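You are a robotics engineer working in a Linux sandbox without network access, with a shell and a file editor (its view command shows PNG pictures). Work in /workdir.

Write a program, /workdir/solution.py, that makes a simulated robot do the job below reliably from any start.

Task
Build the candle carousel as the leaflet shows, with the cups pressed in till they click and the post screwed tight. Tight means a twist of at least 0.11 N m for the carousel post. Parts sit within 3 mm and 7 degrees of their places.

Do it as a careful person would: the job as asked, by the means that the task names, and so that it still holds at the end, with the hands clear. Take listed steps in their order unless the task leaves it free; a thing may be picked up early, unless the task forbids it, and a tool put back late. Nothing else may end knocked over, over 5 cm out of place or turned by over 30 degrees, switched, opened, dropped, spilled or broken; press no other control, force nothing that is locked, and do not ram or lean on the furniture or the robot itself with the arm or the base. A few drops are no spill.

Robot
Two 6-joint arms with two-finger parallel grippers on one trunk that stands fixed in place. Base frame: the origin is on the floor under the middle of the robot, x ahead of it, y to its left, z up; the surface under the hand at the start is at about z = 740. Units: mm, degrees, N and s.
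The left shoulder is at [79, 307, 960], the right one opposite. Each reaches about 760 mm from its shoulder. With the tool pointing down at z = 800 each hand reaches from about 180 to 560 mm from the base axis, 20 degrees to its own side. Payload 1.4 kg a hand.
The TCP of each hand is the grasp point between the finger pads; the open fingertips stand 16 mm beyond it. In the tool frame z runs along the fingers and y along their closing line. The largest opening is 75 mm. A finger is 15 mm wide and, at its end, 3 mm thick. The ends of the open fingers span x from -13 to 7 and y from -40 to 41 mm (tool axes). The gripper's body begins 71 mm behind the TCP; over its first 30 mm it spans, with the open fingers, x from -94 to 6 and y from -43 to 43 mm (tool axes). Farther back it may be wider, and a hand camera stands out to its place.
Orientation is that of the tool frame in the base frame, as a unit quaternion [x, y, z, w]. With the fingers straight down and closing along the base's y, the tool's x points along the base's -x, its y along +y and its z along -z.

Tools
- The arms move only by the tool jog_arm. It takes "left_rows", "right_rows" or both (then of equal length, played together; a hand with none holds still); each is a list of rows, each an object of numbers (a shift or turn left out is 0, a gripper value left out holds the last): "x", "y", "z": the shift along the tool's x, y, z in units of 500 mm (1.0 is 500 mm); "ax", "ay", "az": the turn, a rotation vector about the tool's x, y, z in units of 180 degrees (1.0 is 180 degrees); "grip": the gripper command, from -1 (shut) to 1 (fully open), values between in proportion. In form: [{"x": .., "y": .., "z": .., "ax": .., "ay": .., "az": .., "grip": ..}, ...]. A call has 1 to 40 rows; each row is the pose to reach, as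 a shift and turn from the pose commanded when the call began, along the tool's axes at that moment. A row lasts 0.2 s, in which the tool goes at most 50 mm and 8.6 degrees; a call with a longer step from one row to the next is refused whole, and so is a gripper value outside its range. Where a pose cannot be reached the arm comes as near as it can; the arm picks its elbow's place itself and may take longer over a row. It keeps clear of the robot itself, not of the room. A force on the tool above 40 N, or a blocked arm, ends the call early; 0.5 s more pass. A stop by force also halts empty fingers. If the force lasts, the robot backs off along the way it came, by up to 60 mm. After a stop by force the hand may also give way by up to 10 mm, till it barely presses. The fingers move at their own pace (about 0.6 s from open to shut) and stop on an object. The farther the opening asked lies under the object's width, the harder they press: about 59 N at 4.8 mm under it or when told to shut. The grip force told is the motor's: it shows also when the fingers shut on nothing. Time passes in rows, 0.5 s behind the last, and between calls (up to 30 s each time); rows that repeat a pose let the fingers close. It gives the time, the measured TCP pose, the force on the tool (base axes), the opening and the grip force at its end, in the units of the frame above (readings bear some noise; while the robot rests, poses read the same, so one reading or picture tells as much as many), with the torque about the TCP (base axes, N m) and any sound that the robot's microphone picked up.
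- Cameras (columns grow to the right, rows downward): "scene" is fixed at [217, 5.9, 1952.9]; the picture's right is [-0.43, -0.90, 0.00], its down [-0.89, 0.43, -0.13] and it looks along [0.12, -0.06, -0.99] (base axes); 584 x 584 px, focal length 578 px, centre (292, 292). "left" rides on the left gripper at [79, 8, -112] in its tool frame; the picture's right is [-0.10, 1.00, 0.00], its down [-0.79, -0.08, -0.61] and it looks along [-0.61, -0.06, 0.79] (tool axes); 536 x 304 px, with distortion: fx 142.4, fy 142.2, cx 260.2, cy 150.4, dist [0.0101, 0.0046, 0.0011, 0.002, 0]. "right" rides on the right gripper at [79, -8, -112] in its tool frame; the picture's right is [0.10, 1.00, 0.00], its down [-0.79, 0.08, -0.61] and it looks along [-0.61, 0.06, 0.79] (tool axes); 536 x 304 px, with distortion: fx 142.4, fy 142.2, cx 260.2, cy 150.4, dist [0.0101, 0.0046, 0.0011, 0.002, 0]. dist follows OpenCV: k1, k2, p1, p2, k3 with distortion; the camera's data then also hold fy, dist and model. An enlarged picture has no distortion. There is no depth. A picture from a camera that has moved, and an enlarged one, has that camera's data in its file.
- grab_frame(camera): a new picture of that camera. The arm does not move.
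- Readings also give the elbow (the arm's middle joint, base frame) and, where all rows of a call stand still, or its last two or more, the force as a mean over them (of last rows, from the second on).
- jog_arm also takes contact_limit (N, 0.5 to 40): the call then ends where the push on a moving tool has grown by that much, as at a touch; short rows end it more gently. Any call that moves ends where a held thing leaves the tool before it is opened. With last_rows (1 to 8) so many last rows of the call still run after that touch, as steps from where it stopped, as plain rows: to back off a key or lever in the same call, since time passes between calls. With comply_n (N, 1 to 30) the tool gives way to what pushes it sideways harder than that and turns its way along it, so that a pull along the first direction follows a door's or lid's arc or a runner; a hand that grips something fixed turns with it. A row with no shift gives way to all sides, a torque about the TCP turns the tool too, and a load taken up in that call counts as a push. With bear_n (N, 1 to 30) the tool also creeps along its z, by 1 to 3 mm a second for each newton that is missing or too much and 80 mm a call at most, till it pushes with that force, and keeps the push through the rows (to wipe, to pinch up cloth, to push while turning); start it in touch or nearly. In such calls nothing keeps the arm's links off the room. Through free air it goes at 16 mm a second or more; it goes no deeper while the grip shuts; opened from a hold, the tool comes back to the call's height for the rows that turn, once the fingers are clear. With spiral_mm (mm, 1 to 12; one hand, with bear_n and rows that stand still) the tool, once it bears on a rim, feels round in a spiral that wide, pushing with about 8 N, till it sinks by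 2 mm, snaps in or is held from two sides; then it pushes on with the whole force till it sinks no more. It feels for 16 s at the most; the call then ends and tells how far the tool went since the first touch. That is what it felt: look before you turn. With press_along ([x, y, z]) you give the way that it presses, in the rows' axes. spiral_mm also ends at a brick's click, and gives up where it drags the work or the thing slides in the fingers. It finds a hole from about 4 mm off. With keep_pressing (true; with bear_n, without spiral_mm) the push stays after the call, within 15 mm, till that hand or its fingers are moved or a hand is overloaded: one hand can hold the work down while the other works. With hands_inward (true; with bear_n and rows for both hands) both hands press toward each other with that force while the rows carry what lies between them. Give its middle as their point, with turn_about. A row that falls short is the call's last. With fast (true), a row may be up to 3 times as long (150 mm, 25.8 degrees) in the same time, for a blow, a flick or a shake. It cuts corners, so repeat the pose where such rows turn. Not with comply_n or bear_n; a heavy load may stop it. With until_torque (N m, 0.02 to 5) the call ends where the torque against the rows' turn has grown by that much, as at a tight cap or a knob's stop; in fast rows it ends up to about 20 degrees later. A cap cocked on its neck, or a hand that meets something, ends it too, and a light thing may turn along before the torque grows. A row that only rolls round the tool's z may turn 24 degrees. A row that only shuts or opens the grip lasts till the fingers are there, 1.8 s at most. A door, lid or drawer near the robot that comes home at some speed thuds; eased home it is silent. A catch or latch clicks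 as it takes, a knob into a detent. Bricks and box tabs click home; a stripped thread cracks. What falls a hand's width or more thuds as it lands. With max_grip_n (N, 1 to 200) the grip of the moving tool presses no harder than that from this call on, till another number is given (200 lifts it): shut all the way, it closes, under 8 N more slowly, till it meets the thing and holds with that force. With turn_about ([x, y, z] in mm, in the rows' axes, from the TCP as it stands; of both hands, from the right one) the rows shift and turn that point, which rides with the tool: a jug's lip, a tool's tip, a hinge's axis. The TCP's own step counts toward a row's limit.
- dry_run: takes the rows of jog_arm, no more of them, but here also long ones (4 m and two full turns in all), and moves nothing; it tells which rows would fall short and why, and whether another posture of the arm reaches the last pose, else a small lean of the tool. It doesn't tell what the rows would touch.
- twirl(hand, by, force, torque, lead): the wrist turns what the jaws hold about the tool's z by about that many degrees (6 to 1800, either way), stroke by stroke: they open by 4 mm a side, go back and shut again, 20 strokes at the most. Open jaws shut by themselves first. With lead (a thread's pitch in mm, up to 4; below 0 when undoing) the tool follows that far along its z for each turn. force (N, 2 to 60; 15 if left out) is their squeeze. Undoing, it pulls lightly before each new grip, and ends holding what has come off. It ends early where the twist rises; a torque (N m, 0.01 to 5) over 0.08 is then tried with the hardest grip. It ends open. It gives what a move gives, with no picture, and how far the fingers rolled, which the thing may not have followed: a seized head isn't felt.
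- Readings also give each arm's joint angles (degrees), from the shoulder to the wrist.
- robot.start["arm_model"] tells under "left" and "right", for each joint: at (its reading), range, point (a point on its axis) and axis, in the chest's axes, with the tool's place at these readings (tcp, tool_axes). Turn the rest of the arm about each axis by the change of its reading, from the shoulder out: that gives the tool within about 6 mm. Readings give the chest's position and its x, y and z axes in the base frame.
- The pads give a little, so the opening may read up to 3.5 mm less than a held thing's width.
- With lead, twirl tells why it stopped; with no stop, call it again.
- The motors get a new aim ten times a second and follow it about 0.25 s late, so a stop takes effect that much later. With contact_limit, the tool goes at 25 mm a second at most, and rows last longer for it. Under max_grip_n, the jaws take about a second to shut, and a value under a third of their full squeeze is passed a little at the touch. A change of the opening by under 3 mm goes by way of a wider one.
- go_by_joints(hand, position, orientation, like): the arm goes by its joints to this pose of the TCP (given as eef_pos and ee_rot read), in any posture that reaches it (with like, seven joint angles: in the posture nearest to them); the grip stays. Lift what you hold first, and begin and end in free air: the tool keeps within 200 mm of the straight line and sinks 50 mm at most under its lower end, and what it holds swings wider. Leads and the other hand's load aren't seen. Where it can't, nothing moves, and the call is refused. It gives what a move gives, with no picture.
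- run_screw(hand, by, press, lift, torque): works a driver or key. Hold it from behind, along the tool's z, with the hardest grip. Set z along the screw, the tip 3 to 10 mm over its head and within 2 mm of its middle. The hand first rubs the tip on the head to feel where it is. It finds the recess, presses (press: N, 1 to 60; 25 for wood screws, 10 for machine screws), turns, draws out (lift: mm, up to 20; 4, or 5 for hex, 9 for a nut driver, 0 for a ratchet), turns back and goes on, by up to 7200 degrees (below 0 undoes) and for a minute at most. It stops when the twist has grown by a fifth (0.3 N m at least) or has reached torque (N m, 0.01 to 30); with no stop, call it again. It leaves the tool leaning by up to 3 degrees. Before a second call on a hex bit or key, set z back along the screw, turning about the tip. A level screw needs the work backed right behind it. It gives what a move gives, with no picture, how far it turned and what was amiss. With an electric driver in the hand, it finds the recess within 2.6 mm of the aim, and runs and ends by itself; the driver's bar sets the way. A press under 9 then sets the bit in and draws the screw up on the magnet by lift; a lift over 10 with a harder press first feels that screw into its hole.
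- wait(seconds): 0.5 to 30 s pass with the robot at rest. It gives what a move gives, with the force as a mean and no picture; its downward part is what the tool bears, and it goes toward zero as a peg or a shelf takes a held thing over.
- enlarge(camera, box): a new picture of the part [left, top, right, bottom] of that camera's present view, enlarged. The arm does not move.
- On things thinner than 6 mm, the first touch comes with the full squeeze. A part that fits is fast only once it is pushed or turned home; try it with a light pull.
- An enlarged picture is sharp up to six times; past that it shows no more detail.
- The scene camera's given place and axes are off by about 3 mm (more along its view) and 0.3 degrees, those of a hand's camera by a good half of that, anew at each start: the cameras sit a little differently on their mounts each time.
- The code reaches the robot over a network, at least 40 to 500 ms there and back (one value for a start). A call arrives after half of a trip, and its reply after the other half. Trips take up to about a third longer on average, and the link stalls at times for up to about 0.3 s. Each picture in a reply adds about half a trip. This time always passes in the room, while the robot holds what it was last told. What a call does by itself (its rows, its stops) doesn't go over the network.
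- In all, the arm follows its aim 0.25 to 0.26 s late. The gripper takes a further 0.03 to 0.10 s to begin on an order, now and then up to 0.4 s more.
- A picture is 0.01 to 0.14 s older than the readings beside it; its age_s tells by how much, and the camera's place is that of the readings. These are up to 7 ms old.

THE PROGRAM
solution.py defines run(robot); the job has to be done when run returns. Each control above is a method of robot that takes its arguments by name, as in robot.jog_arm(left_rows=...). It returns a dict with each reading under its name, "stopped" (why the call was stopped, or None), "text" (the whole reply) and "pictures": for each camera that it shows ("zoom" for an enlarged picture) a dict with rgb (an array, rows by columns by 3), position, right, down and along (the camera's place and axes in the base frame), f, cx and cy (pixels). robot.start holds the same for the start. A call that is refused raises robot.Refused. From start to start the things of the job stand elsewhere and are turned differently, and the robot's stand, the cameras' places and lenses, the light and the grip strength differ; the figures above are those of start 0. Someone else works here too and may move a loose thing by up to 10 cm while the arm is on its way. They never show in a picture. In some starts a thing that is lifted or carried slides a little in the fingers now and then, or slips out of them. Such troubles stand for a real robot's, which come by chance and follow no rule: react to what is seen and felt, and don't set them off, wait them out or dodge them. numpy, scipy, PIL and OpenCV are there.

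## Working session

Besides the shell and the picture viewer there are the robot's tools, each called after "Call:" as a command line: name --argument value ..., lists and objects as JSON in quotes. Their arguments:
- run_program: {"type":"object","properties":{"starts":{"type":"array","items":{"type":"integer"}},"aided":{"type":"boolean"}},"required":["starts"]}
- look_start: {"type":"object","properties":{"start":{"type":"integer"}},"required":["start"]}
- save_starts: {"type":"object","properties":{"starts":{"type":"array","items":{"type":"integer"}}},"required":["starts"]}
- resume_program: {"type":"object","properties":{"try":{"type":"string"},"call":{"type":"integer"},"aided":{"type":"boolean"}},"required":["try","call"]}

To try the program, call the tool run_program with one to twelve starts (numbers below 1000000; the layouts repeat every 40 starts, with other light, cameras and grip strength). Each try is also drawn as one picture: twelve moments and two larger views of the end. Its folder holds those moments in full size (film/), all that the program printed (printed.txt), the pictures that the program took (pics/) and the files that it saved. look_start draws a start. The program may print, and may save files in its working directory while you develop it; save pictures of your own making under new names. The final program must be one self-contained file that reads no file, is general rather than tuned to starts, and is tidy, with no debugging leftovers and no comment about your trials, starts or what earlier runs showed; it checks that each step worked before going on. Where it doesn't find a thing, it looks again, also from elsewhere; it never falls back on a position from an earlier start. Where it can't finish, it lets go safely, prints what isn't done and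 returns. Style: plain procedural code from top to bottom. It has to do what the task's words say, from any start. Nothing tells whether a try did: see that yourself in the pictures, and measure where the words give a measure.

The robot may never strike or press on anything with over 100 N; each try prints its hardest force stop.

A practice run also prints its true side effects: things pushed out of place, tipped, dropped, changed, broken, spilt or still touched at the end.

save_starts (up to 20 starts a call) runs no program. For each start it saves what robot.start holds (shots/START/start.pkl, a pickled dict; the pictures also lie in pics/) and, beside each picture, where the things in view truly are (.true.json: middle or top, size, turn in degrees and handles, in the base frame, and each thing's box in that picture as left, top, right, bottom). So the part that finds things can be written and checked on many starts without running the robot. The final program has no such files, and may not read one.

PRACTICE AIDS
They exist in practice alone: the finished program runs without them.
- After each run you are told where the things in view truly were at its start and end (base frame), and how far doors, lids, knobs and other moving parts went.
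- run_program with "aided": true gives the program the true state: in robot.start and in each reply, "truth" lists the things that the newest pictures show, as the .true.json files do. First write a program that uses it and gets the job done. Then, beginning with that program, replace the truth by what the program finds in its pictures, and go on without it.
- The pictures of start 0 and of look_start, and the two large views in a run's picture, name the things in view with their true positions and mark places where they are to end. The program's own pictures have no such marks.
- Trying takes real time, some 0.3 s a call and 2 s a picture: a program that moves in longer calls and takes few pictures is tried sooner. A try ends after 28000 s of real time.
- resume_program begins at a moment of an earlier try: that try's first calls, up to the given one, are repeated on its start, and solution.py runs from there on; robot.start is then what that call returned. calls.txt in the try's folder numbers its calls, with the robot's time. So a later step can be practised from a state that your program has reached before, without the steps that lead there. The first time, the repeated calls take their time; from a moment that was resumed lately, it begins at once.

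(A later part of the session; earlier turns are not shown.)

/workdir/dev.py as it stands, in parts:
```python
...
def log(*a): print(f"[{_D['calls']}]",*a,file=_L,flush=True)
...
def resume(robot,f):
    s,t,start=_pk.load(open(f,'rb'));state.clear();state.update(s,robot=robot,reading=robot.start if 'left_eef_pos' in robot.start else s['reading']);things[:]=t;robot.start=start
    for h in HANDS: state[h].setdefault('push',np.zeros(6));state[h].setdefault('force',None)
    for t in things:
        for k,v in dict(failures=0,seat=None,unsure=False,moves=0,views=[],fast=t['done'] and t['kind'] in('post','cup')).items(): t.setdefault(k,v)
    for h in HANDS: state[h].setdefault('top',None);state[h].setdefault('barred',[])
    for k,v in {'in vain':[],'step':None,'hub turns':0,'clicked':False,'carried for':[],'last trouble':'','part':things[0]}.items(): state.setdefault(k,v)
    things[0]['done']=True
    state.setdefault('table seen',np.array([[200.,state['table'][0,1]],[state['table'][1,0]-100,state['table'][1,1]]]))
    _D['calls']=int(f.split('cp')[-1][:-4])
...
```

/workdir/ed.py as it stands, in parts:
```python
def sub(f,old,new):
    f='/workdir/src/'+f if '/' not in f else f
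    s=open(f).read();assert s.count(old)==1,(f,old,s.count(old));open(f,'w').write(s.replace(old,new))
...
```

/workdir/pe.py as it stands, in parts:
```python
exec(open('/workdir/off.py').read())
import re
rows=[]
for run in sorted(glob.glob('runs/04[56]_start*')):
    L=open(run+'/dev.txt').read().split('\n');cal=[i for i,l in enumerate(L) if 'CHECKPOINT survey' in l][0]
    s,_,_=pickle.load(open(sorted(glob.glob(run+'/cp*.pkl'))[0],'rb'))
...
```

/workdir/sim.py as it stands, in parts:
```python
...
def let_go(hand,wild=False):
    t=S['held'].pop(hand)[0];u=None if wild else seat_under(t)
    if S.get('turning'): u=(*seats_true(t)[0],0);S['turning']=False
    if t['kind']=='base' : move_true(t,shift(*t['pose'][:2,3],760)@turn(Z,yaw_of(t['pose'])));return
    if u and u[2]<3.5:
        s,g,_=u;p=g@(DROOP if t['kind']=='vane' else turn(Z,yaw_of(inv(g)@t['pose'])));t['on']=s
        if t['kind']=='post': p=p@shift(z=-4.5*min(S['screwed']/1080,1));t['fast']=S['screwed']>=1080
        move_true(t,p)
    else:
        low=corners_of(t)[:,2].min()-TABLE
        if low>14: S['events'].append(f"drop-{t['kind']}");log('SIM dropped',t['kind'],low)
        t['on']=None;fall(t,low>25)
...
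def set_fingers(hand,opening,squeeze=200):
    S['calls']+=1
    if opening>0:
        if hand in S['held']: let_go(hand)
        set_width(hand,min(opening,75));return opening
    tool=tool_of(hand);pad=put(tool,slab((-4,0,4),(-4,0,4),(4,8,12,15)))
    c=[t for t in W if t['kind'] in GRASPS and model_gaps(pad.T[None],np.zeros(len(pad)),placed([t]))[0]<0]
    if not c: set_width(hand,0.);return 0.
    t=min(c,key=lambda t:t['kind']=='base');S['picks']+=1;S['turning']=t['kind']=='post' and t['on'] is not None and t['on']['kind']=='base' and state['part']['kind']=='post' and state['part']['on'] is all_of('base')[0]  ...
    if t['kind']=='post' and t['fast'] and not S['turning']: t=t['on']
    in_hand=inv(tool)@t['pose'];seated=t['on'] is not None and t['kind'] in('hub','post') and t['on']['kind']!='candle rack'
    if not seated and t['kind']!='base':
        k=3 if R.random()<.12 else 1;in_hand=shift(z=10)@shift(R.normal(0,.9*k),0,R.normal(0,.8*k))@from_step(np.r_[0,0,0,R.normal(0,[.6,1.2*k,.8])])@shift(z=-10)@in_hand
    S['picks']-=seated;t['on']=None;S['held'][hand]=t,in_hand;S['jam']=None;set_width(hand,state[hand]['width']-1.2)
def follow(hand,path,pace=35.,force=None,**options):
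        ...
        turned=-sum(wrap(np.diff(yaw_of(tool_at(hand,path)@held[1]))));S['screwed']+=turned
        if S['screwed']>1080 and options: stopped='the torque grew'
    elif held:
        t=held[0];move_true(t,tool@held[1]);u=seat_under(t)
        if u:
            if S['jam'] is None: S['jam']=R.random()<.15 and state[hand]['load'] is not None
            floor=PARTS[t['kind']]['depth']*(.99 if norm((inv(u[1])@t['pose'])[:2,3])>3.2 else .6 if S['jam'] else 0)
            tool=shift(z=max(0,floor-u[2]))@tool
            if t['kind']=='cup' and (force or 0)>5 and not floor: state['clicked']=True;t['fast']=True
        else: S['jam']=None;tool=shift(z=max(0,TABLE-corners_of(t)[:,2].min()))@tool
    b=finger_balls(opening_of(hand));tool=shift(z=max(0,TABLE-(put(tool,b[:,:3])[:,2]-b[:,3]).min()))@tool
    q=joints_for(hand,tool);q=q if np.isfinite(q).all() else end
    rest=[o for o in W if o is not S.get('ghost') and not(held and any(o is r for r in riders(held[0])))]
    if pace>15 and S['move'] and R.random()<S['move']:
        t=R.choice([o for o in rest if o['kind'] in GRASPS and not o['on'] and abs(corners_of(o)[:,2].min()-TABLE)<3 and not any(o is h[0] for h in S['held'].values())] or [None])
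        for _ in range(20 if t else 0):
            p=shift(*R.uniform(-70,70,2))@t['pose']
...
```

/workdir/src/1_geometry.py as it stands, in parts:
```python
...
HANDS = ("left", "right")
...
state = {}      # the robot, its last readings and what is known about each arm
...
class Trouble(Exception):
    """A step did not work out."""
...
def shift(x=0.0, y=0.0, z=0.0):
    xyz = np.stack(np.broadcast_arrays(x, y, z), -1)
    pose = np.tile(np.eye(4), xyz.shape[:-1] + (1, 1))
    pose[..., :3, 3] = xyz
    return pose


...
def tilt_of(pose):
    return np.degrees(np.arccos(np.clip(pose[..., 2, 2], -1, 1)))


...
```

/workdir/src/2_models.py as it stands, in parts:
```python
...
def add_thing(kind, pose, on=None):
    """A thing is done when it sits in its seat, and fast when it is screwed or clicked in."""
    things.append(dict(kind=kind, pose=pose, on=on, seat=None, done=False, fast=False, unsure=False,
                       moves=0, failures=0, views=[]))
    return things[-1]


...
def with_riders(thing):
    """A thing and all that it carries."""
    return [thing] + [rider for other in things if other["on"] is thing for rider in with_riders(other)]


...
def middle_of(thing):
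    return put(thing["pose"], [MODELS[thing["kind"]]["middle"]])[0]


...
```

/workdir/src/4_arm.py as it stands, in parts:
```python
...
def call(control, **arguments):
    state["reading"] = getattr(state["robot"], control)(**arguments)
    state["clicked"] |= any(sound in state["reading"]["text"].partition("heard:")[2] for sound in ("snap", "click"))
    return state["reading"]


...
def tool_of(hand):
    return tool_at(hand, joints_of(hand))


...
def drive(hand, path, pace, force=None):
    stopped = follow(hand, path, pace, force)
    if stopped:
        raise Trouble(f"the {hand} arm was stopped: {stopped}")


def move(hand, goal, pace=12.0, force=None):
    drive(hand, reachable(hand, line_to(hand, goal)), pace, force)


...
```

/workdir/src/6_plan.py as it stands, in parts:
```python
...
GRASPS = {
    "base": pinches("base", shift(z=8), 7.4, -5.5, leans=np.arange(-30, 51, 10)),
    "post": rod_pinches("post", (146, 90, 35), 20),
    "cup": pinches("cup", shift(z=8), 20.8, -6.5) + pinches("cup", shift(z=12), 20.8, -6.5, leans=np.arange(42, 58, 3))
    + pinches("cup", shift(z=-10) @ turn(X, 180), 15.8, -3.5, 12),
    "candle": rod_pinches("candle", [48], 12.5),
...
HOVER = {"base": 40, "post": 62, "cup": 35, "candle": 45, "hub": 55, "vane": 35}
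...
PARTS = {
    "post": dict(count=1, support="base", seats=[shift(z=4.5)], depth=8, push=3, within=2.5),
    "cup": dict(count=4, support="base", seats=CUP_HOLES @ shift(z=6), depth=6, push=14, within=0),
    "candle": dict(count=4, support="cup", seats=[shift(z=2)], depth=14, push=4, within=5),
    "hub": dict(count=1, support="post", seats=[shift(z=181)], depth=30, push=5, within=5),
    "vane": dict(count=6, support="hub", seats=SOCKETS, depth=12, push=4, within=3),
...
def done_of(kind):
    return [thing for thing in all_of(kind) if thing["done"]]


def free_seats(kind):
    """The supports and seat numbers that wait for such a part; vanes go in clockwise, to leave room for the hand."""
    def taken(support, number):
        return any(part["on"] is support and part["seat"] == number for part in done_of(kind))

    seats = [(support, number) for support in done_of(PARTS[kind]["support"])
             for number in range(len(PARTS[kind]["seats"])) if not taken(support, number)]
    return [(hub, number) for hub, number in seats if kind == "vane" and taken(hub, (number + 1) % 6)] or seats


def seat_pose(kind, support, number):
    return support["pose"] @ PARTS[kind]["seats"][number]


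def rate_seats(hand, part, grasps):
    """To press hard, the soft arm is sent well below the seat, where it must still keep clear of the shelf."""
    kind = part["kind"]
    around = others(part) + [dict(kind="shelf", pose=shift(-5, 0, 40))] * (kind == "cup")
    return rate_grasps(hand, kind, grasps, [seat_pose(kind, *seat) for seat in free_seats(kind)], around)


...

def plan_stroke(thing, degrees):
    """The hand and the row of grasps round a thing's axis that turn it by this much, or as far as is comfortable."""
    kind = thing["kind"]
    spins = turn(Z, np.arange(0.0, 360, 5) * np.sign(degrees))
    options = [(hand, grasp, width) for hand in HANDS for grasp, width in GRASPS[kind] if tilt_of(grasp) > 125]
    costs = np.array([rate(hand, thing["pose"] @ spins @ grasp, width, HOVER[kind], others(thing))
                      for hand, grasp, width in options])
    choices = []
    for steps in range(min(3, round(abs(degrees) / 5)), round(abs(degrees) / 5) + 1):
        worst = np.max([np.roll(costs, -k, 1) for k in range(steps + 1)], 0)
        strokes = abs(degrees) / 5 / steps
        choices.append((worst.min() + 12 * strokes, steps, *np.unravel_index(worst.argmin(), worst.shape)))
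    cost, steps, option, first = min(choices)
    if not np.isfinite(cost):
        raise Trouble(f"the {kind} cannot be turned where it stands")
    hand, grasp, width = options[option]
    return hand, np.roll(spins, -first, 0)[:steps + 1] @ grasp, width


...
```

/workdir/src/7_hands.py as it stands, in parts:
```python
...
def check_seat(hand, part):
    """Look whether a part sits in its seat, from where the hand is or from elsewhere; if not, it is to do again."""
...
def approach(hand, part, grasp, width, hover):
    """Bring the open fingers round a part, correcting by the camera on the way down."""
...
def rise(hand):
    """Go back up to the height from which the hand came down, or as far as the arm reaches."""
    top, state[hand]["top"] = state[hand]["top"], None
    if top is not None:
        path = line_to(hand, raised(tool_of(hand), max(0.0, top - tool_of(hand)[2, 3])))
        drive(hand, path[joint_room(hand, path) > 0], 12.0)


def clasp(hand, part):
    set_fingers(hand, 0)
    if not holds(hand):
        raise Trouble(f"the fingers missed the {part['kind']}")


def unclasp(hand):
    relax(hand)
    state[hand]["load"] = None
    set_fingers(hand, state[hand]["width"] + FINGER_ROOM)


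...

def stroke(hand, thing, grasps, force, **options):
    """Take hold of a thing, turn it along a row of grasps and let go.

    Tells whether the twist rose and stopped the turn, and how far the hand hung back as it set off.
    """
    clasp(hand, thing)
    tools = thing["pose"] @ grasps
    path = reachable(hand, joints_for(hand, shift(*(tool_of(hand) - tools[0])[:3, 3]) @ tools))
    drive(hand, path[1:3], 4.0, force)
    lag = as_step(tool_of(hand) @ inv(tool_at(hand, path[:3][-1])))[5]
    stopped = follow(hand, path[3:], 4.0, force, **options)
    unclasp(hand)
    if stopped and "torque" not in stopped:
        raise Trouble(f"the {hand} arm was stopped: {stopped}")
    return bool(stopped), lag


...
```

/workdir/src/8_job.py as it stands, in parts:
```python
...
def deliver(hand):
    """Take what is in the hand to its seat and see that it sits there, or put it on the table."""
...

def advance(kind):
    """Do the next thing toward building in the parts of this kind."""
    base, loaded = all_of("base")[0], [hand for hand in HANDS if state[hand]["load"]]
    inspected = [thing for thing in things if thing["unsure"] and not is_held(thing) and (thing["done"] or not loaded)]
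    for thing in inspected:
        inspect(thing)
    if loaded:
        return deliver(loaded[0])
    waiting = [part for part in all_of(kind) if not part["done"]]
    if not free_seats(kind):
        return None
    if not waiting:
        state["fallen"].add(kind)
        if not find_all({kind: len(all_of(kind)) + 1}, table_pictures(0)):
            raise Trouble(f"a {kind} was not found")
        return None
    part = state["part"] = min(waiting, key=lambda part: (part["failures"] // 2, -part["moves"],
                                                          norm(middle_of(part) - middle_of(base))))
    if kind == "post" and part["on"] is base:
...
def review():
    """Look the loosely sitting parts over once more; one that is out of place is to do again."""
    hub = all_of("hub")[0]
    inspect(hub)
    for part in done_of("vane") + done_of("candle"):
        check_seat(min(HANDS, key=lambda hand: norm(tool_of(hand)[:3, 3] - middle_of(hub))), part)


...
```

```bash
cd /workdir && grep -l "pop" runs/*/dev.txt; for r in 040_start45 042_start24 046_start87; do echo == $r; n=$(grep -n "pop" runs/$r/dev.txt | head -1 | cut -d: -f1); sed -n "$((n-10)),$((n+8))p" runs/$r/dev.txt | cut -c1-230; done
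```

```text
runs/036_start10/dev.txt
runs/036_start15/dev.txt
runs/036_start8/dev.txt
runs/040_start45/dev.txt
runs/040_start49/dev.txt
runs/042_start24/dev.txt
runs/046_start87/dev.txt
== 040_start45
[650] load candle q 0.94 first 0.88 change [ 2.4  0.2 -3.4  0.1 -1.   0.3] w 11.2
[651] see cup q 0.73 at [ 361.  -127.2  768.3] [86.1  0.1  0. ] d [ 0.3 -1.4  0.3] rot 0.1
[653] see cup q 0.74 at [ 361.2 -127.1  768.3] [86.1  0.1  0. ] d [0.1 0.1 0. ] rot 0.0
[655] load candle q 0.90 first 0.76 change [-1.3 -0.1  6.1 -0.1 -2.2  0. ] w 11.2
[656] see cup q 0.71 at [ 361.3 -127.3  768.5] [86.2  0.1  0. ] d [ 0.2 -0.2  0.1] rot 0.1
[658] see cup q 0.71 at [ 361.  -127.3  768.8] [86.2  0.1  0. ] d [-0.3 -0.   0.3] rot 0.0
[661] height by readings 8.4
[661] pushed candle 4.0 gap 7.5 height 8.4 clicks 0 [0.5, 1.5, 1.2]
[663] height by readings 8.5
[663] pushed candle 5.6 gap 7.6 height 8.5 clicks 0 [0.4, -0.8, 3.6]
[665] TEXT jog_arm heard: pop
[665] height by readings -3.2
[665] pushed candle 7.2 gap 7.3 height -3.2 clicks 0 [2.6, -0.3, 1.6]
[669] see cup q 0.81 at [ 360.6 -126.8  770. ] [86.2  0.1  0. ] d [-0.4  0.5  1.2] rot 0.0
[670] see candle q 1.00 at [ 361.6 -126.8  771.5] [-168.5    0.3    0.7] d [ 1.  -0.1 -0.5] rot 0.8
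[670] sits candle q 1.00 [-0.01 -1.   -0.5 ] tilt 0.7
[670] CHECKPOINT candle t 1183 real 1797
[672] see candle q 0.99 at [568.4 310.3 746.3] [-105.6    0.4    0.2] d [-0.9  0.3  0.2] rot 0.5
[672] plan candle left 3 pick 6 onward 11 finish 11 best pick 4 best finish 0 turn 0.0 tilts 20 20
== 042_start24
[836] TEXT jog_arm head pan, tilt: [4.9, 63.0] | stops so far: 2, the hardest at 44 N
[837] see candle q 0.94 at [415.7  49.  763.7] [-174.2   84.5  -27.3] d [ 8.8  3.9 -4.6] rot 4.4
[838] TEXT jog_arm head pan, tilt: [4.9, 63.0] | stops so far: 2, the hardest at 44 N
[839] TEXT jog_arm head pan, tilt: [4.9, 63.0] | stops so far: 2, the hardest at 44 N
[840] see candle q 0.87 at [416.8  48.6 762. ] [-169.7   83.6  -22.3] d [ 1.1 -0.4 -1.7] rot 1.1
[841] TEXT jog_arm head pan, tilt: [4.9, 63.0] | stops so far: 2, the hardest at 44 N
[842] TEXT jog_arm head pan, tilt: [4.9, 63.0] | stops so far: 2, the hardest at 44 N
[843] TEXT jog_arm head pan, tilt: [4.9, 63.0] | stops so far: 2, the hardest at 44 N
[844] load candle q 0.93 first 0.93 change [-1.5 -0.1  0.2  0.2 -2.1  0.8] w 10.9
[844] seat costs [30. 37. inf]
[845] TEXT jog_arm head pan, tilt: [4.9, 63.0] | heard: pop | stops so far: 2, the hardest at 44 N
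[846] load candle q 0.95 first 0.95 change [-0.4  0.2 -0.  -0.2 -2.  -0.8] w 10.9
[847] see cup q 0.11 at [334.7   5.1 766.1] [-57.7  -0.    0. ] d [-0.2 -8.3  0.1] rot 0.1
[848] see cup q 0.23 at [340.6   0.1 766.1] [-57.8   0.    0. ] d [  5.6 -13.3   0.1] rot 0.1
[848] TROUBLE the cup is not where it was seen 
[849] TEXT wait head pan, tilt: [4.9, 63.0] | stops so far: 2, the hardest at 44 N
[850] TEXT jog_arm head pan, tilt: [4.9, 63.0] | stops so far: 2, the hardest at 44 N
[850] CHECKPOINT candle t 1753 real 2089
[851] TEXT jog_arm head pan, tilt: [4.9, 63.0] | stops so far: 2, the hardest at 44 N
== 046_start87
[514] seat costs [18.]
[516] load candle q 0.98 first 0.98 change [-0.5 -0.   0.7  0.   0.3 -0.1] w 11.3
[517] see cup q 0.89 at [ 395.  -111.5  766.4] [91.4  0.1 -0.1] d [3.5 0.6 0.2] rot 0.2
[519] see cup q 0.93 at [ 396.6 -110.2  766.4] [91.4  0.1 -0. ] d [ 1.6  1.3 -0.1] rot 0.0
[521] see cup q 0.93 at [ 396.4 -110.   766.4] [91.3  0.1 -0.1] d [-0.3  0.2  0. ] rot 0.1
[523] load candle q 0.97 first 0.97 change [-0.2  0.   0.2  0.1  0.6 -0.1] w 11.3
[524] see cup q 0.92 at [ 396.1 -110.   766.6] [91.3  0.1 -0. ] d [-0.3  0.1  0.2] rot 0.0
[526] see cup q 0.93 at [ 395.8 -110.3  767.2] [91.1  0.1 -0. ] d [-0.3 -0.4  0.7] rot 0.2
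[528] see cup q 0.93 at [ 394.4 -111.2  767. ] [91.   0.1 -0. ] d [-1.4 -0.9 -0.2] rot 0.1
[530] see cup q 0.93 at [ 394.5 -111.2  766.8] [90.9  0.1 -0. ] d [ 0.1  0.  -0.2] rot 0.1
[533] TEXT jog_arm heard: pop
[533] height by readings -3.5
[533] pushed candle 4.0 gap 0.8 height -3.5 clicks False [0.1, -0.3, 2.4]
[534] TEXT jog_arm heard: snap
[537] see cup q 0.91 at [ 394.8 -111.3  767.7] [90.9  0.1 -0. ] d [ 0.4 -0.1  0.9] rot 0.1
[538] see candle q 0.97 at [ 395.  -112.1  767.8] [-163.5   -0.1    1.7] d [ 0.1 -0.7 -1.8] rot 1.8
[538] sits candle q 0.97 [-0.74 -0.11 -1.82] tilt 1.7
[538] CHECKPOINT candle t 1042 real 1080
[538] CHECKPOINT hub t 1042 real 1080
```

```bash
cd /workdir && grep -ho "heard:.*" runs/04[0-6]*/dev.txt | sort | uniq -c | sort -rn | head -30; cat ex.py | head -40
```

```text
    147 heard: snap
      8 heard: thud
      4 heard: snap | stops so far: 2, the hardest at 44 N
      3 heard: snap | stops so far: 2
      3 heard: snap | stops so far: 1
      2 heard: thud, thud
      2 heard: pop | stops so far: 2, the hardest at 44 N
      2 heard: pop
      1 heard: thud | stops so far: 2
      1 heard: pop, thud
def go_on(robot,f):
    global set_up,survey
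    set_up=lambda r:resume(r,f)
    survey=lambda:True
    _run(robot)
```

```bash
cd /workdir && for r in 036_start10 036_start15 036_start8 040_start49; do echo == $r; for n in $(grep -n "pop" runs/$r/dev.txt | cut -d: -f1); do sed -n "$((n-3)),$((n+4))p" runs/$r/dev.txt | cut -c1-200; echo; done; done
```

```text
== 036_start10
[475] plan cup right 3 pick 79 onward 10 finish 10 best pick 73 best finish 6 turn 0.0 tilts 20 20
[478] see cup q 0.91 at [380.2 -46.7 765.9] [-1.1  0.  -0. ] d [-0.9 -2.   0.1] rot 0.9
[481] see cup q 0.93 at [380.4 -47.2 765.9] [-1.1  0.  -0. ] d [ 0.3 -0.5 -0. ] rot 0.0
[486] TEXT jog_arm heard: pop
[487] load cup q 0.75 first 0.75 change [-0.2 -0.1 -0.7 -0.4 -0.2 -0.3] w 19.9
[487] seat costs [16.]
[487] route 120 4
[489] load cup q 0.73 first 0.73 change [ 0.   0.  -0.1 -0.   0.   0. ] w 19.9

== 036_start15
[783] plan cup left 4 pick 44 onward 7 finish 7 best pick 44 best finish 3 turn 0.0 tilts 11 10
[787] see cup q 0.86 at [229.7 -75.3 766.6] [1.1 0.  0. ] d [-3.5  0.4  0.1] rot 0.8
[790] see cup q 0.94 at [229.7 -75.7 766.7] [ 1.  0. -0.] d [-0.  -0.5  0.2] rot 0.0
[794] TEXT jog_arm heard: pop
[795] load cup q 0.71 first 0.71 change [ 1.9  0.   0.1  0.5 -0.2  0.2] w 19.5
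[795] seat costs [23. 15.]
[797] load cup q 0.70 first 0.70 change [-0.1 -0.   0.1  0.1  0.   0. ] w 19.5
[798] see base q 0.92 at [288.6 -49.4 761.2] [25.4 -0.   0. ] d [ 1.7 -0.8  0.2] rot 0.5

== 036_start8
[381] see cup q 0.97 at [333.8  50.7 765.4] [ 1.1  0.  -0. ] d [-0.3 -0.1  0.3] rot 0.0
[387] load cup q 0.70 first 0.70 change [-0.5  0.1 -1.7  0.  -8.7 -0.1] w 19.8
[387] seat costs [17.]
[388] TEXT jog_arm heard: pop
[389] load cup q 0.72 first 0.39 change [ -1.    0.    0.9  -0.1 -21.9  -0.1] w 19.5
[390] see base q 0.09 at [296.5 110.6 760.1] [33.3  0.  -0. ] d [-4.7  8.4  0. ] rot 2.9
[390] TROUBLE the base is not where it was seen 
[392] CHECKPOINT cup t 855 real 1815

== 040_start49
[324] recognise base pic 324 [384. -36. 755.] q 0.01 (array([383.7, -64.5, 758.3]), array([100.,   0.,  -0.])) t1228
[326] recognise base pic 326 [384. -36. 755.] q 0.06 (array([406.8, 102.1, 754.7]), array([93.,  1.,  5.])) t1241
[328] recognise base pic 328 [384. -36. 755.] q 0.06 (array([381.4, 106.6, 759.2]), array([100.,  -1.,   0.])) t1250
[339] TEXT jog_arm heard: pop, thud
[347] recognise base pic 340 [ 334. -320.  760.] q 0.75 (array([ 361.1, -310. ,  773.2]), array([ 59.,  -8., -10.])) t1335
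[347] recognise base pic 343 [ 344. -305.  760.] q 0.79 (array([ 358.9, -310.2,  771. ]), array([58., -6., -9.])) t1337
[347] recognise base pic 344 [ 342. -301.  760.] q 0.83 (array([ 358.6, -310. ,  770.8]), array([58., -6., -9.])) t1339
[347] recognise base pic 341 [ 329. -285.  760.] q 0.78 (array([ 361.1, -309.8,  773.6]), array([59., -4., -8.])) t1340
```

```bash
cd /workdir && grep -n '"fast"\|fast=\|clicked' src/*.py off.py | cut -c1-170; sed -n 1,40p src/1_geometry.py; grep -n "def raised" -A6 src/*.py; cat ed.py; cat off.py | head -30; grep -h "pushed cup" runs/04[56]*/dev.txt | awk '{print $4, $10}' | sort | uniq -c
```

```text
src/2_models.py:125:    """A thing is done when it sits in its seat, and fast when it is screwed or clicked in."""
src/2_models.py:126:    things.append(dict(kind=kind, pose=pose, on=on, seat=None, done=False, fast=False, unsure=False,
src/4_arm.py:13:    state["clicked"] |= any(sound in state["reading"]["text"].partition("heard:")[2] for sound in ("snap", "click"))
src/5_survey.py:238:                 clicked=False, table=np.array([[90.0, -850], [1000, 700]]))
src/7_hands.py:165:        rider.update(on=None, seat=None, done=False, fast=False, unsure=True)
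src/7_hands.py:311:    state.update({"hub turns": 0, "clicked": False})
src/7_hands.py:411:        part["fast"] = kind == "cup" and state["clicked"]
src/7_hands.py:413:        log('pushed', kind, force, 'gap %.1f height %.1f' % (gap, height), 'clicks', state["clicked"], state["reading"][hand + "_contact_force"])  # DE
src/7_hands.py:414:        if part["fast"] or -8 < height < PARTS[kind]["within"]:
src/7_hands.py:480:            post.update(pose=base["pose"].copy(), done=True, fast=True)
src/8_job.py:32:    if part["done"] and not part["fast"]:
src/8_job.py:80:    for support, number in free_seats(kind) if kind == state["step"] and (kind != "cup" or state["clicked"]) else ():
src/8_job.py:85:            part.update(on=support, seat=number, done=kind != "post", fast=kind == "cup")
"""Build the candle carousel: post, four cups, four candles, hub and six vanes.

Poses are 4x4 matrices in the base frame; units are mm, degrees and N.
"""
import cv2
import numpy as np
from numpy.linalg import inv, norm
from scipy.optimize import least_squares
from scipy.sparse.csgraph import dijkstra
from scipy.spatial import ConvexHull
from scipy.spatial.transform import Rotation

TABLE = 740.0
HANDS = ("left", "right")
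SIDE = {"left": 1.0, "right": -1.0}
X, Y, Z = 0, 1, 2

state = {}      # the robot, its last readings and what is known about each arm
things = []     # everything found on the table
dice = np.random.default_rng(0)


class Trouble(Exception):
    """A step did not work out."""


# ---------------------------------------------------------------- geometry

def shift(x=0.0, y=0.0, z=0.0):
    xyz = np.stack(np.broadcast_arrays(x, y, z), -1)
    pose = np.tile(np.eye(4), xyz.shape[:-1] + (1, 1))
    pose[..., :3, 3] = xyz
    return pose


def turn(axis, degrees):
    angle = np.radians(degrees)
    i, j = (axis + 1) % 3, (axis + 2) % 3
    pose = np.tile(np.eye(4), np.shape(angle) + (1, 1))
    pose[..., i, i] = pose[..., j, j] = np.cos(angle)
src/1_geometry.py:74:def raised(tools, height):
src/1_geometry.py-75-    """Tool poses this far back on their way down, which is as steep as the gap between the fingers allows."""
src/1_geometry.py-76-    closing = tools[..., :3, Y]
src/1_geometry.py-77-    way = np.eye(3)[Z] - closing * closing[..., Z:]
src/1_geometry.py-78-    return shift(*np.moveaxis(way * height / (norm(way, axis=-1, keepdims=True) + 1e-9), -1, 0)) @ tools
src/1_geometry.py-79-
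src/1_geometry.py-80-
def sub(f,old,new):
    f='/workdir/src/'+f if '/' not in f else f
    s=open(f).read();assert s.count(old)==1,(f,old,s.count(old));open(f,'w').write(s.replace(old,new))
def between(f,a,b,new):
    f='/workdir/src/'+f if '/' not in f else f
    s=open(f).read();assert s.count(a)==1,(f,a,s.count(a));i=s.index(a);j=s.index(b,i+1) if b else len(s);open(f,'w').write(s[:i]+new+s[j:])
"""offline harness: loads the sources without run()"""
import glob,pickle,json,time,os,sys
for _f in sorted(glob.glob('/workdir/src/[0-9]*.py')): exec(compile(open(_f).read(),_f,'exec'))
np.set_printoptions(precision=2,suppress=True,linewidth=170)
class Fake:
    def __init__(s,start): s.start=start
def set_joints(hand,q):
    q=q-state[hand]['offsets'];state['reading']=dict(state['reading']);state['reading'][hand+'_joint angles']=np.insert(q,2,0);state['reading'][hand+'_eef_pos']=tool_at(hand,q)[:3,3]
def fake_start(n):
    set_up(Fake(pickle.load(open(f'/workdir/shots/{n}/start.pkl','rb'))))
    for h in HANDS: set_joints(h,joints_for(h, shift(300, 390 * SIDE[h], 1060) @ pointing(20 * SIDE[h], 20)))
def load_checkpoint(f):
    s,t,start=pickle.load(open(f,'rb'));state.clear();state.update(s,robot=Fake(start));things[:]=t;[state[h].setdefault('barred',[]) for h in HANDS];state.setdefault('step',None);state.setdefault('in vain',[])
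def load_pic(run,i,set_things=True):
    p=pickle.load(open(f'{run}/ov/{i:04d}.pkl','rb'));L=sorted(glob.glob(f'{run}/ov/*.pkl'));k=L.index(f'{run}/ov/{i:04d}.pkl')-len(L);rgb=cv2.imread(sorted(glob.glob(f'{run}/pics/*_zoom.png'),key=lambda f:int(os.path.basename(f).split('_')[0]))[k])[...,::-1].copy()
    state['table tone',p['cam']]=p['tone'];p['rgb']=rgb;p['hidden']=cv2.imdecode(p['hidden'],0);p['shares']=colour_shares(p['cam'],rgb)
    p['lab']=cv2.GaussianBlur(cv2.cvtColor(rgb.astype(np.float32)/255,cv2.COLOR_RGB2Lab),(0,0),0.8)
    p.setdefault('screens',p.get('fingers',[])+[ConvexHull(SHELF['solids'][0][0]-[12,0,0]).equations])
    if set_things: things.clear();[add_thing(*t) for t in p['things']]
    return p
from PIL import Image
from mont import mont
def draw(picture,items,k=1,around=()):
    im=cv2.resize(picture['rgb'],None,fx=k,fy=k,interpolation=cv2.INTER_CUBIC)
    for model,pose in items:
        index,outline,_=visible_edges(model,pose,picture,around)
        for (u,v),o in zip(project(picture,put(pose,model['point'][index]))*k,outline): im[int(v),int(u)]=(0,255,0) if o else (255,0,255)
    return Image.fromarray(im)
def euler(T): return Rotation.from_matrix(T[:3,:3]).as_euler('ZYX',degrees=True)
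def log(*a): print(*a)
     11 14.0 False
     77 14.0 True
     10 19.599999999999998 False
      1 19.599999999999998 True
      6 25.2 False
      2 25.2 True
```

```bash
cd /workdir && cp -r src old/src_046 && cat > /tmp/p1.py <<'EOF'
exec(open('/workdir/ed.py').read())
sub('1_geometry.py','import cv2\n','import re\n\nimport cv2\n')
sub('4_arm.py','''    state["reading"] = getattr(state["robot"], control)(**arguments)
    state["clicked"] |= any(sound in state["reading"]["text"].partition("heard:")[2] for sound in ("snap", "click"))
    return state["reading"]
''','''    """Use one of the robot's controls, and keep count of the cups that are heard to click in or to pop out."""
    state["reading"] = getattr(state["robot"], control)(**arguments)
    for sound in re.findall("snap|click|pop", state["reading"]["text"].partition("heard:")[2]):
        state["clicked"] = sound != "pop"
        state["clicks"] += 1 if state["clicked"] else -1
    return state["reading"]
''')
sub('5_survey.py','clicked=False, table','clicked=False, clicks=0, table')
sub('2_models.py','moves=0, failures=0, views=[]','moves=0, presses=0, failures=0, views=[]')
sub('6_plan.py','''def rate_seats(hand, part, grasps):
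    """To press hard, the soft arm is sent well below the seat, where it must still keep clear of the shelf."""
    kind = part["kind"]
''','''def rate_seats(hand, part, grasps):
    """To press hard, the soft arm is sent well below the seat, where it must still keep clear of the shelf."""
    kind, seats = part["kind"], [(part["on"], part["seat"])] if part["done"] else free_seats(part["kind"])
''')
sub('6_plan.py','[seat_pose(kind, *seat) for seat in free_seats(kind)], around)','[seat_pose(kind, *seat) for seat in seats], around)')
sub('6_plan.py','''def plan_stroke(thing, degrees):''','''def plan_press(cup):
    """The hand, grasp and width for pressing a cup that stands in its seat."""
    costs, tools = map(np.array, zip(*(rate_seats(hand, cup, GRASPS["cup"]) for hand in HANDS)))
    side, _, k = np.unravel_index(costs.argmin(), costs.shape)
    if not np.isfinite(costs.min()):
        raise Trouble("no way was found to press a cup")
    return HANDS[side], inv(seat_pose("cup", cup["on"], cup["seat"])) @ tools[side, 0, k], GRASPS["cup"][k][1]


def plan_stroke(thing, degrees):''')
sub('7_hands.py','''def stroke(hand, thing, grasps, force, **options):''','''def press_again(cup):
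    """Press a cup that stands in its seat, in case it is the one that has popped out."""
    cup["presses"] += 1
    hand, grasp, width = plan_press(cup)
    approach(hand, cup, inv(cup["pose"]) @ seat_pose("cup", cup["on"], cup["seat"]) @ grasp, width, HOVER["cup"])
    clasp(hand, cup)
    for force in PARTS["cup"]["push"] * np.array([1, 1.4]):
        if unclicked() > 0:
            drive(hand, [], 3.0, force)
    log('pressed again', cup["seat"], hand, 'unclicked', unclicked())  # DEV
    unclasp(hand)
    rise(hand)


def stroke(hand, thing, grasps, force, **options):''')
sub('6_plan.py','''def free_seats(kind):''','''def unclicked():
    """How many of the cups that stand in their seats are not clicked in, going by what has been heard."""
    return len(done_of("cup")) - state["clicks"]


def free_seats(kind):''')
sub('8_job.py','''def advance(kind):''','''def doubtful_cup():
    """While a cup has popped and not clicked again: the one pressed least so far, and nearest to a hand."""
    cups = [cup for cup in done_of("cup") if unclicked() > 0 and cup["presses"] < 3]
    return min(cups, key=lambda cup: (cup["presses"], norm(tool_of(nearest_hand(cup))[:3, 3] - middle_of(cup))),
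               default=None)


def nearest_hand(thing):
    return min(HANDS, key=lambda hand: norm(tool_of(hand)[:3, 3] - middle_of(thing)))


def advance(kind):''')
sub('8_job.py','''        return deliver(loaded[0])
''','''        return deliver(loaded[0])
    if cup := doubtful_cup():
        return press_again(cup)
''')
sub('8_job.py','''        check_seat(min(HANDS, key=lambda hand: norm(tool_of(hand)[:3, 3] - middle_of(hub))), part)''','''        check_seat(nearest_hand(hub), part)''')
EOF
python /tmp/p1.py && sed -n '/^def build/,$p' src/8_job.py
```

```text
def build(kind):
    """Build in all parts of one kind; tells whether that worked."""
    state["step"], mishaps = kind, 0
    for _ in range(30 + 16 * PARTS[kind]["count"]):
        if len(done_of(kind)) == PARTS[kind]["count"] or not free_seats(kind) or mishaps > 12:
            break
        before = len(done_of(kind))
        if not attempt(advance, kind):
            mishaps += 1
            (state["part"] or all_of("base")[0])["failures"] += 1
            attempt(recover)
        if len(done_of(kind)) > before:
            mishaps = 0
            for hand in HANDS:
                state[hand]["barred"].clear()
        checkpoint(kind)  # DEV
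    return len(done_of(kind)) == PARTS[kind]["count"]


def review():
    """Look the loosely sitting parts over once more; one that is out of place is to do again."""
    hub = all_of("hub")[0]
    inspect(hub)
    for part in done_of("vane") + done_of("candle"):
        check_seat(nearest_hand(hub), part)


def assemble():
    """Go through the leaflet's steps, and once more whenever something already built in has come loose."""
    for _ in range(4):
        stuck_at = next((kind for kind in PARTS if not build(kind)), None)
        if stuck_at and free_seats(stuck_at):
            return
        if not stuck_at and attempt(review) and all(len(done_of(kind)) == PARTS[kind]["count"] for kind in PARTS):
            return


def clear_hand(hand):
    """Put down what the hand still holds, and take it out of the way."""
    part = state[hand]["load"]
    if part:
        set_down(hand, state["carousel goal"] if part["kind"] == "base" else plan_set_aside(hand))
    park(hand)


def run(robot):
    set_up(robot)
    if any(attempt(survey) for _ in range(3)):
        assemble()
    for hand in HANDS:
        if not attempt(clear_hand, hand):
            attempt(recover)
            attempt(clear_hand, hand)
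    missing = [f"{part['count'] - len(done_of(kind))} x {kind}" for kind, part in PARTS.items()
               if len(done_of(kind)) < part["count"]]
    print(f"Not built in: {', '.join(missing)} ({state['last trouble']})." if missing else "The carousel is built.")
```

```bash
cd /workdir && cat > /tmp/p2.py <<'EOF'
exec(open('/workdir/ed.py').read())
sub('6_plan.py','inv(seat_pose("cup", cup["on"], cup["seat"])) @ tools[side, 0, k]','inv(cup["pose"]) @ tools[side, 0, k]')
sub('7_hands.py','inv(cup["pose"]) @ seat_pose("cup", cup["on"], cup["seat"]) @ grasp, width','grasp, width')
sub('8_job.py','cup["presses"] < 3','cup["presses"] < 2')
sub('8_job.py','''        if len(done_of(kind)) == PARTS[kind]["count"] or not free_seats(kind) or mishaps > 12:
''','''        if not (free_seats(kind) or doubtful_cup()) or mishaps > 12:
''')
sub('8_job.py','''               if len(done_of(kind)) < part["count"]]
''','''               if len(done_of(kind)) < part["count"]] + [f"{unclicked()} x cup, not clicked"] * (unclicked() > 0)
''')
sub('/workdir/dev.py',"dict(failures=0,seat=None,","dict(failures=0,presses=0,seat=None,")
sub('/workdir/dev.py',"'clicked':False,","'clicked':False,'clicks':len(done_of('cup')),")
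sub('/workdir/sim.py',"and not floor: state['clicked']=True;t['fast']=True","and not floor and not t['fast']: state['clicked']=True;t['fast']=True;state['clicks']+=1")
sub('/workdir/sim.py',"    if t['kind']=='base' : move_true","""    if t['kind']=='candle' and not wild and R.random()<.25:
        c=[c for c in W if c['kind']=='cup' and c['fast']];c=c[R.integers(len(c))] if c else None
        if c: c['fast']=False;state['clicks']-=1;state['clicked']=False;S['events'].append('pop')
    if t['kind']=='base' : move_true""")
sub('/workdir/sim.py',"seated=t['on'] is not None and t['kind'] in('hub','post')","seated=t['on'] is not None and t['kind'] in('hub','post','cup')")
EOF
python /tmp/p2.py && cat > e12.py <<'EOF'
# pops a cup after one of the candles, to practise pressing it in again
_R=np.random.default_rng();_D['pop at']=int(_R.integers(1,5));_deliver=deliver
def deliver(hand):
    _deliver(hand)
    if _D['pop at'] and len(done_of('candle'))>=_D['pop at']:
        _D['pop at']=0;cups=done_of('cup');cup=cups[_R.integers(4)] if _R.random()<.3 else done_of('candle')[_R.integers(len(done_of('candle')))]['on']
        hand,grasp,width=plan_press(cup);log('TROUBLE forced pop of',cup['seat'],'with candle',len(with_riders(cup))>1,hand,'tilt %.0f'%(180-tilt_of(grasp)))
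        approach(hand,cup,grasp,width,35);clasp(hand,cup);t=tool_of(hand)
        for k in range(1,15):
            move(hand,shift(z=2.*k)@t,3.)
            if unclicked()>0: break
        log('TROUBLE pulled',k,'unclicked',unclicked(),tool_of(hand)[2,3]-t[2,3])
        move(hand,shift(z=1.5)@t,3.);unclasp(hand);rise(hand);log('TROUBLE let go, unclicked',unclicked())
EOF
./build.sh dev e12.py && awk 'length>120' <(cat src/[0-9]*.py | grep -v "# DEV$") | head; time python sim.py 0-4 0 0
```

```text
2490 solution.py
0 ok c954 p20 t7 119s pop*3
1 ok c861 p21 t7 125s 
2 ok c760 p17 t6 87s pop*2
3 ok c859 p21 t5 113s 
real	4m2.647s
user	7m9.850s
sys	0m14.543s
```

```bash
cd /workdir && grep -h "pressed again" /tmp/sim/0.txt /tmp/sim/2.txt
```

```text
[380] pressed again 3 left unclicked 0
[458] pressed again 0 left unclicked 1
[472] pressed again 1 right unclicked 1
[484] pressed again 2 right unclicked 0
[540] pressed again 1 right unclicked 0
[376] pressed again 2 right unclicked 1
[389] pressed again 3 left unclicked 0
[431] pressed again 1 right unclicked 0
```

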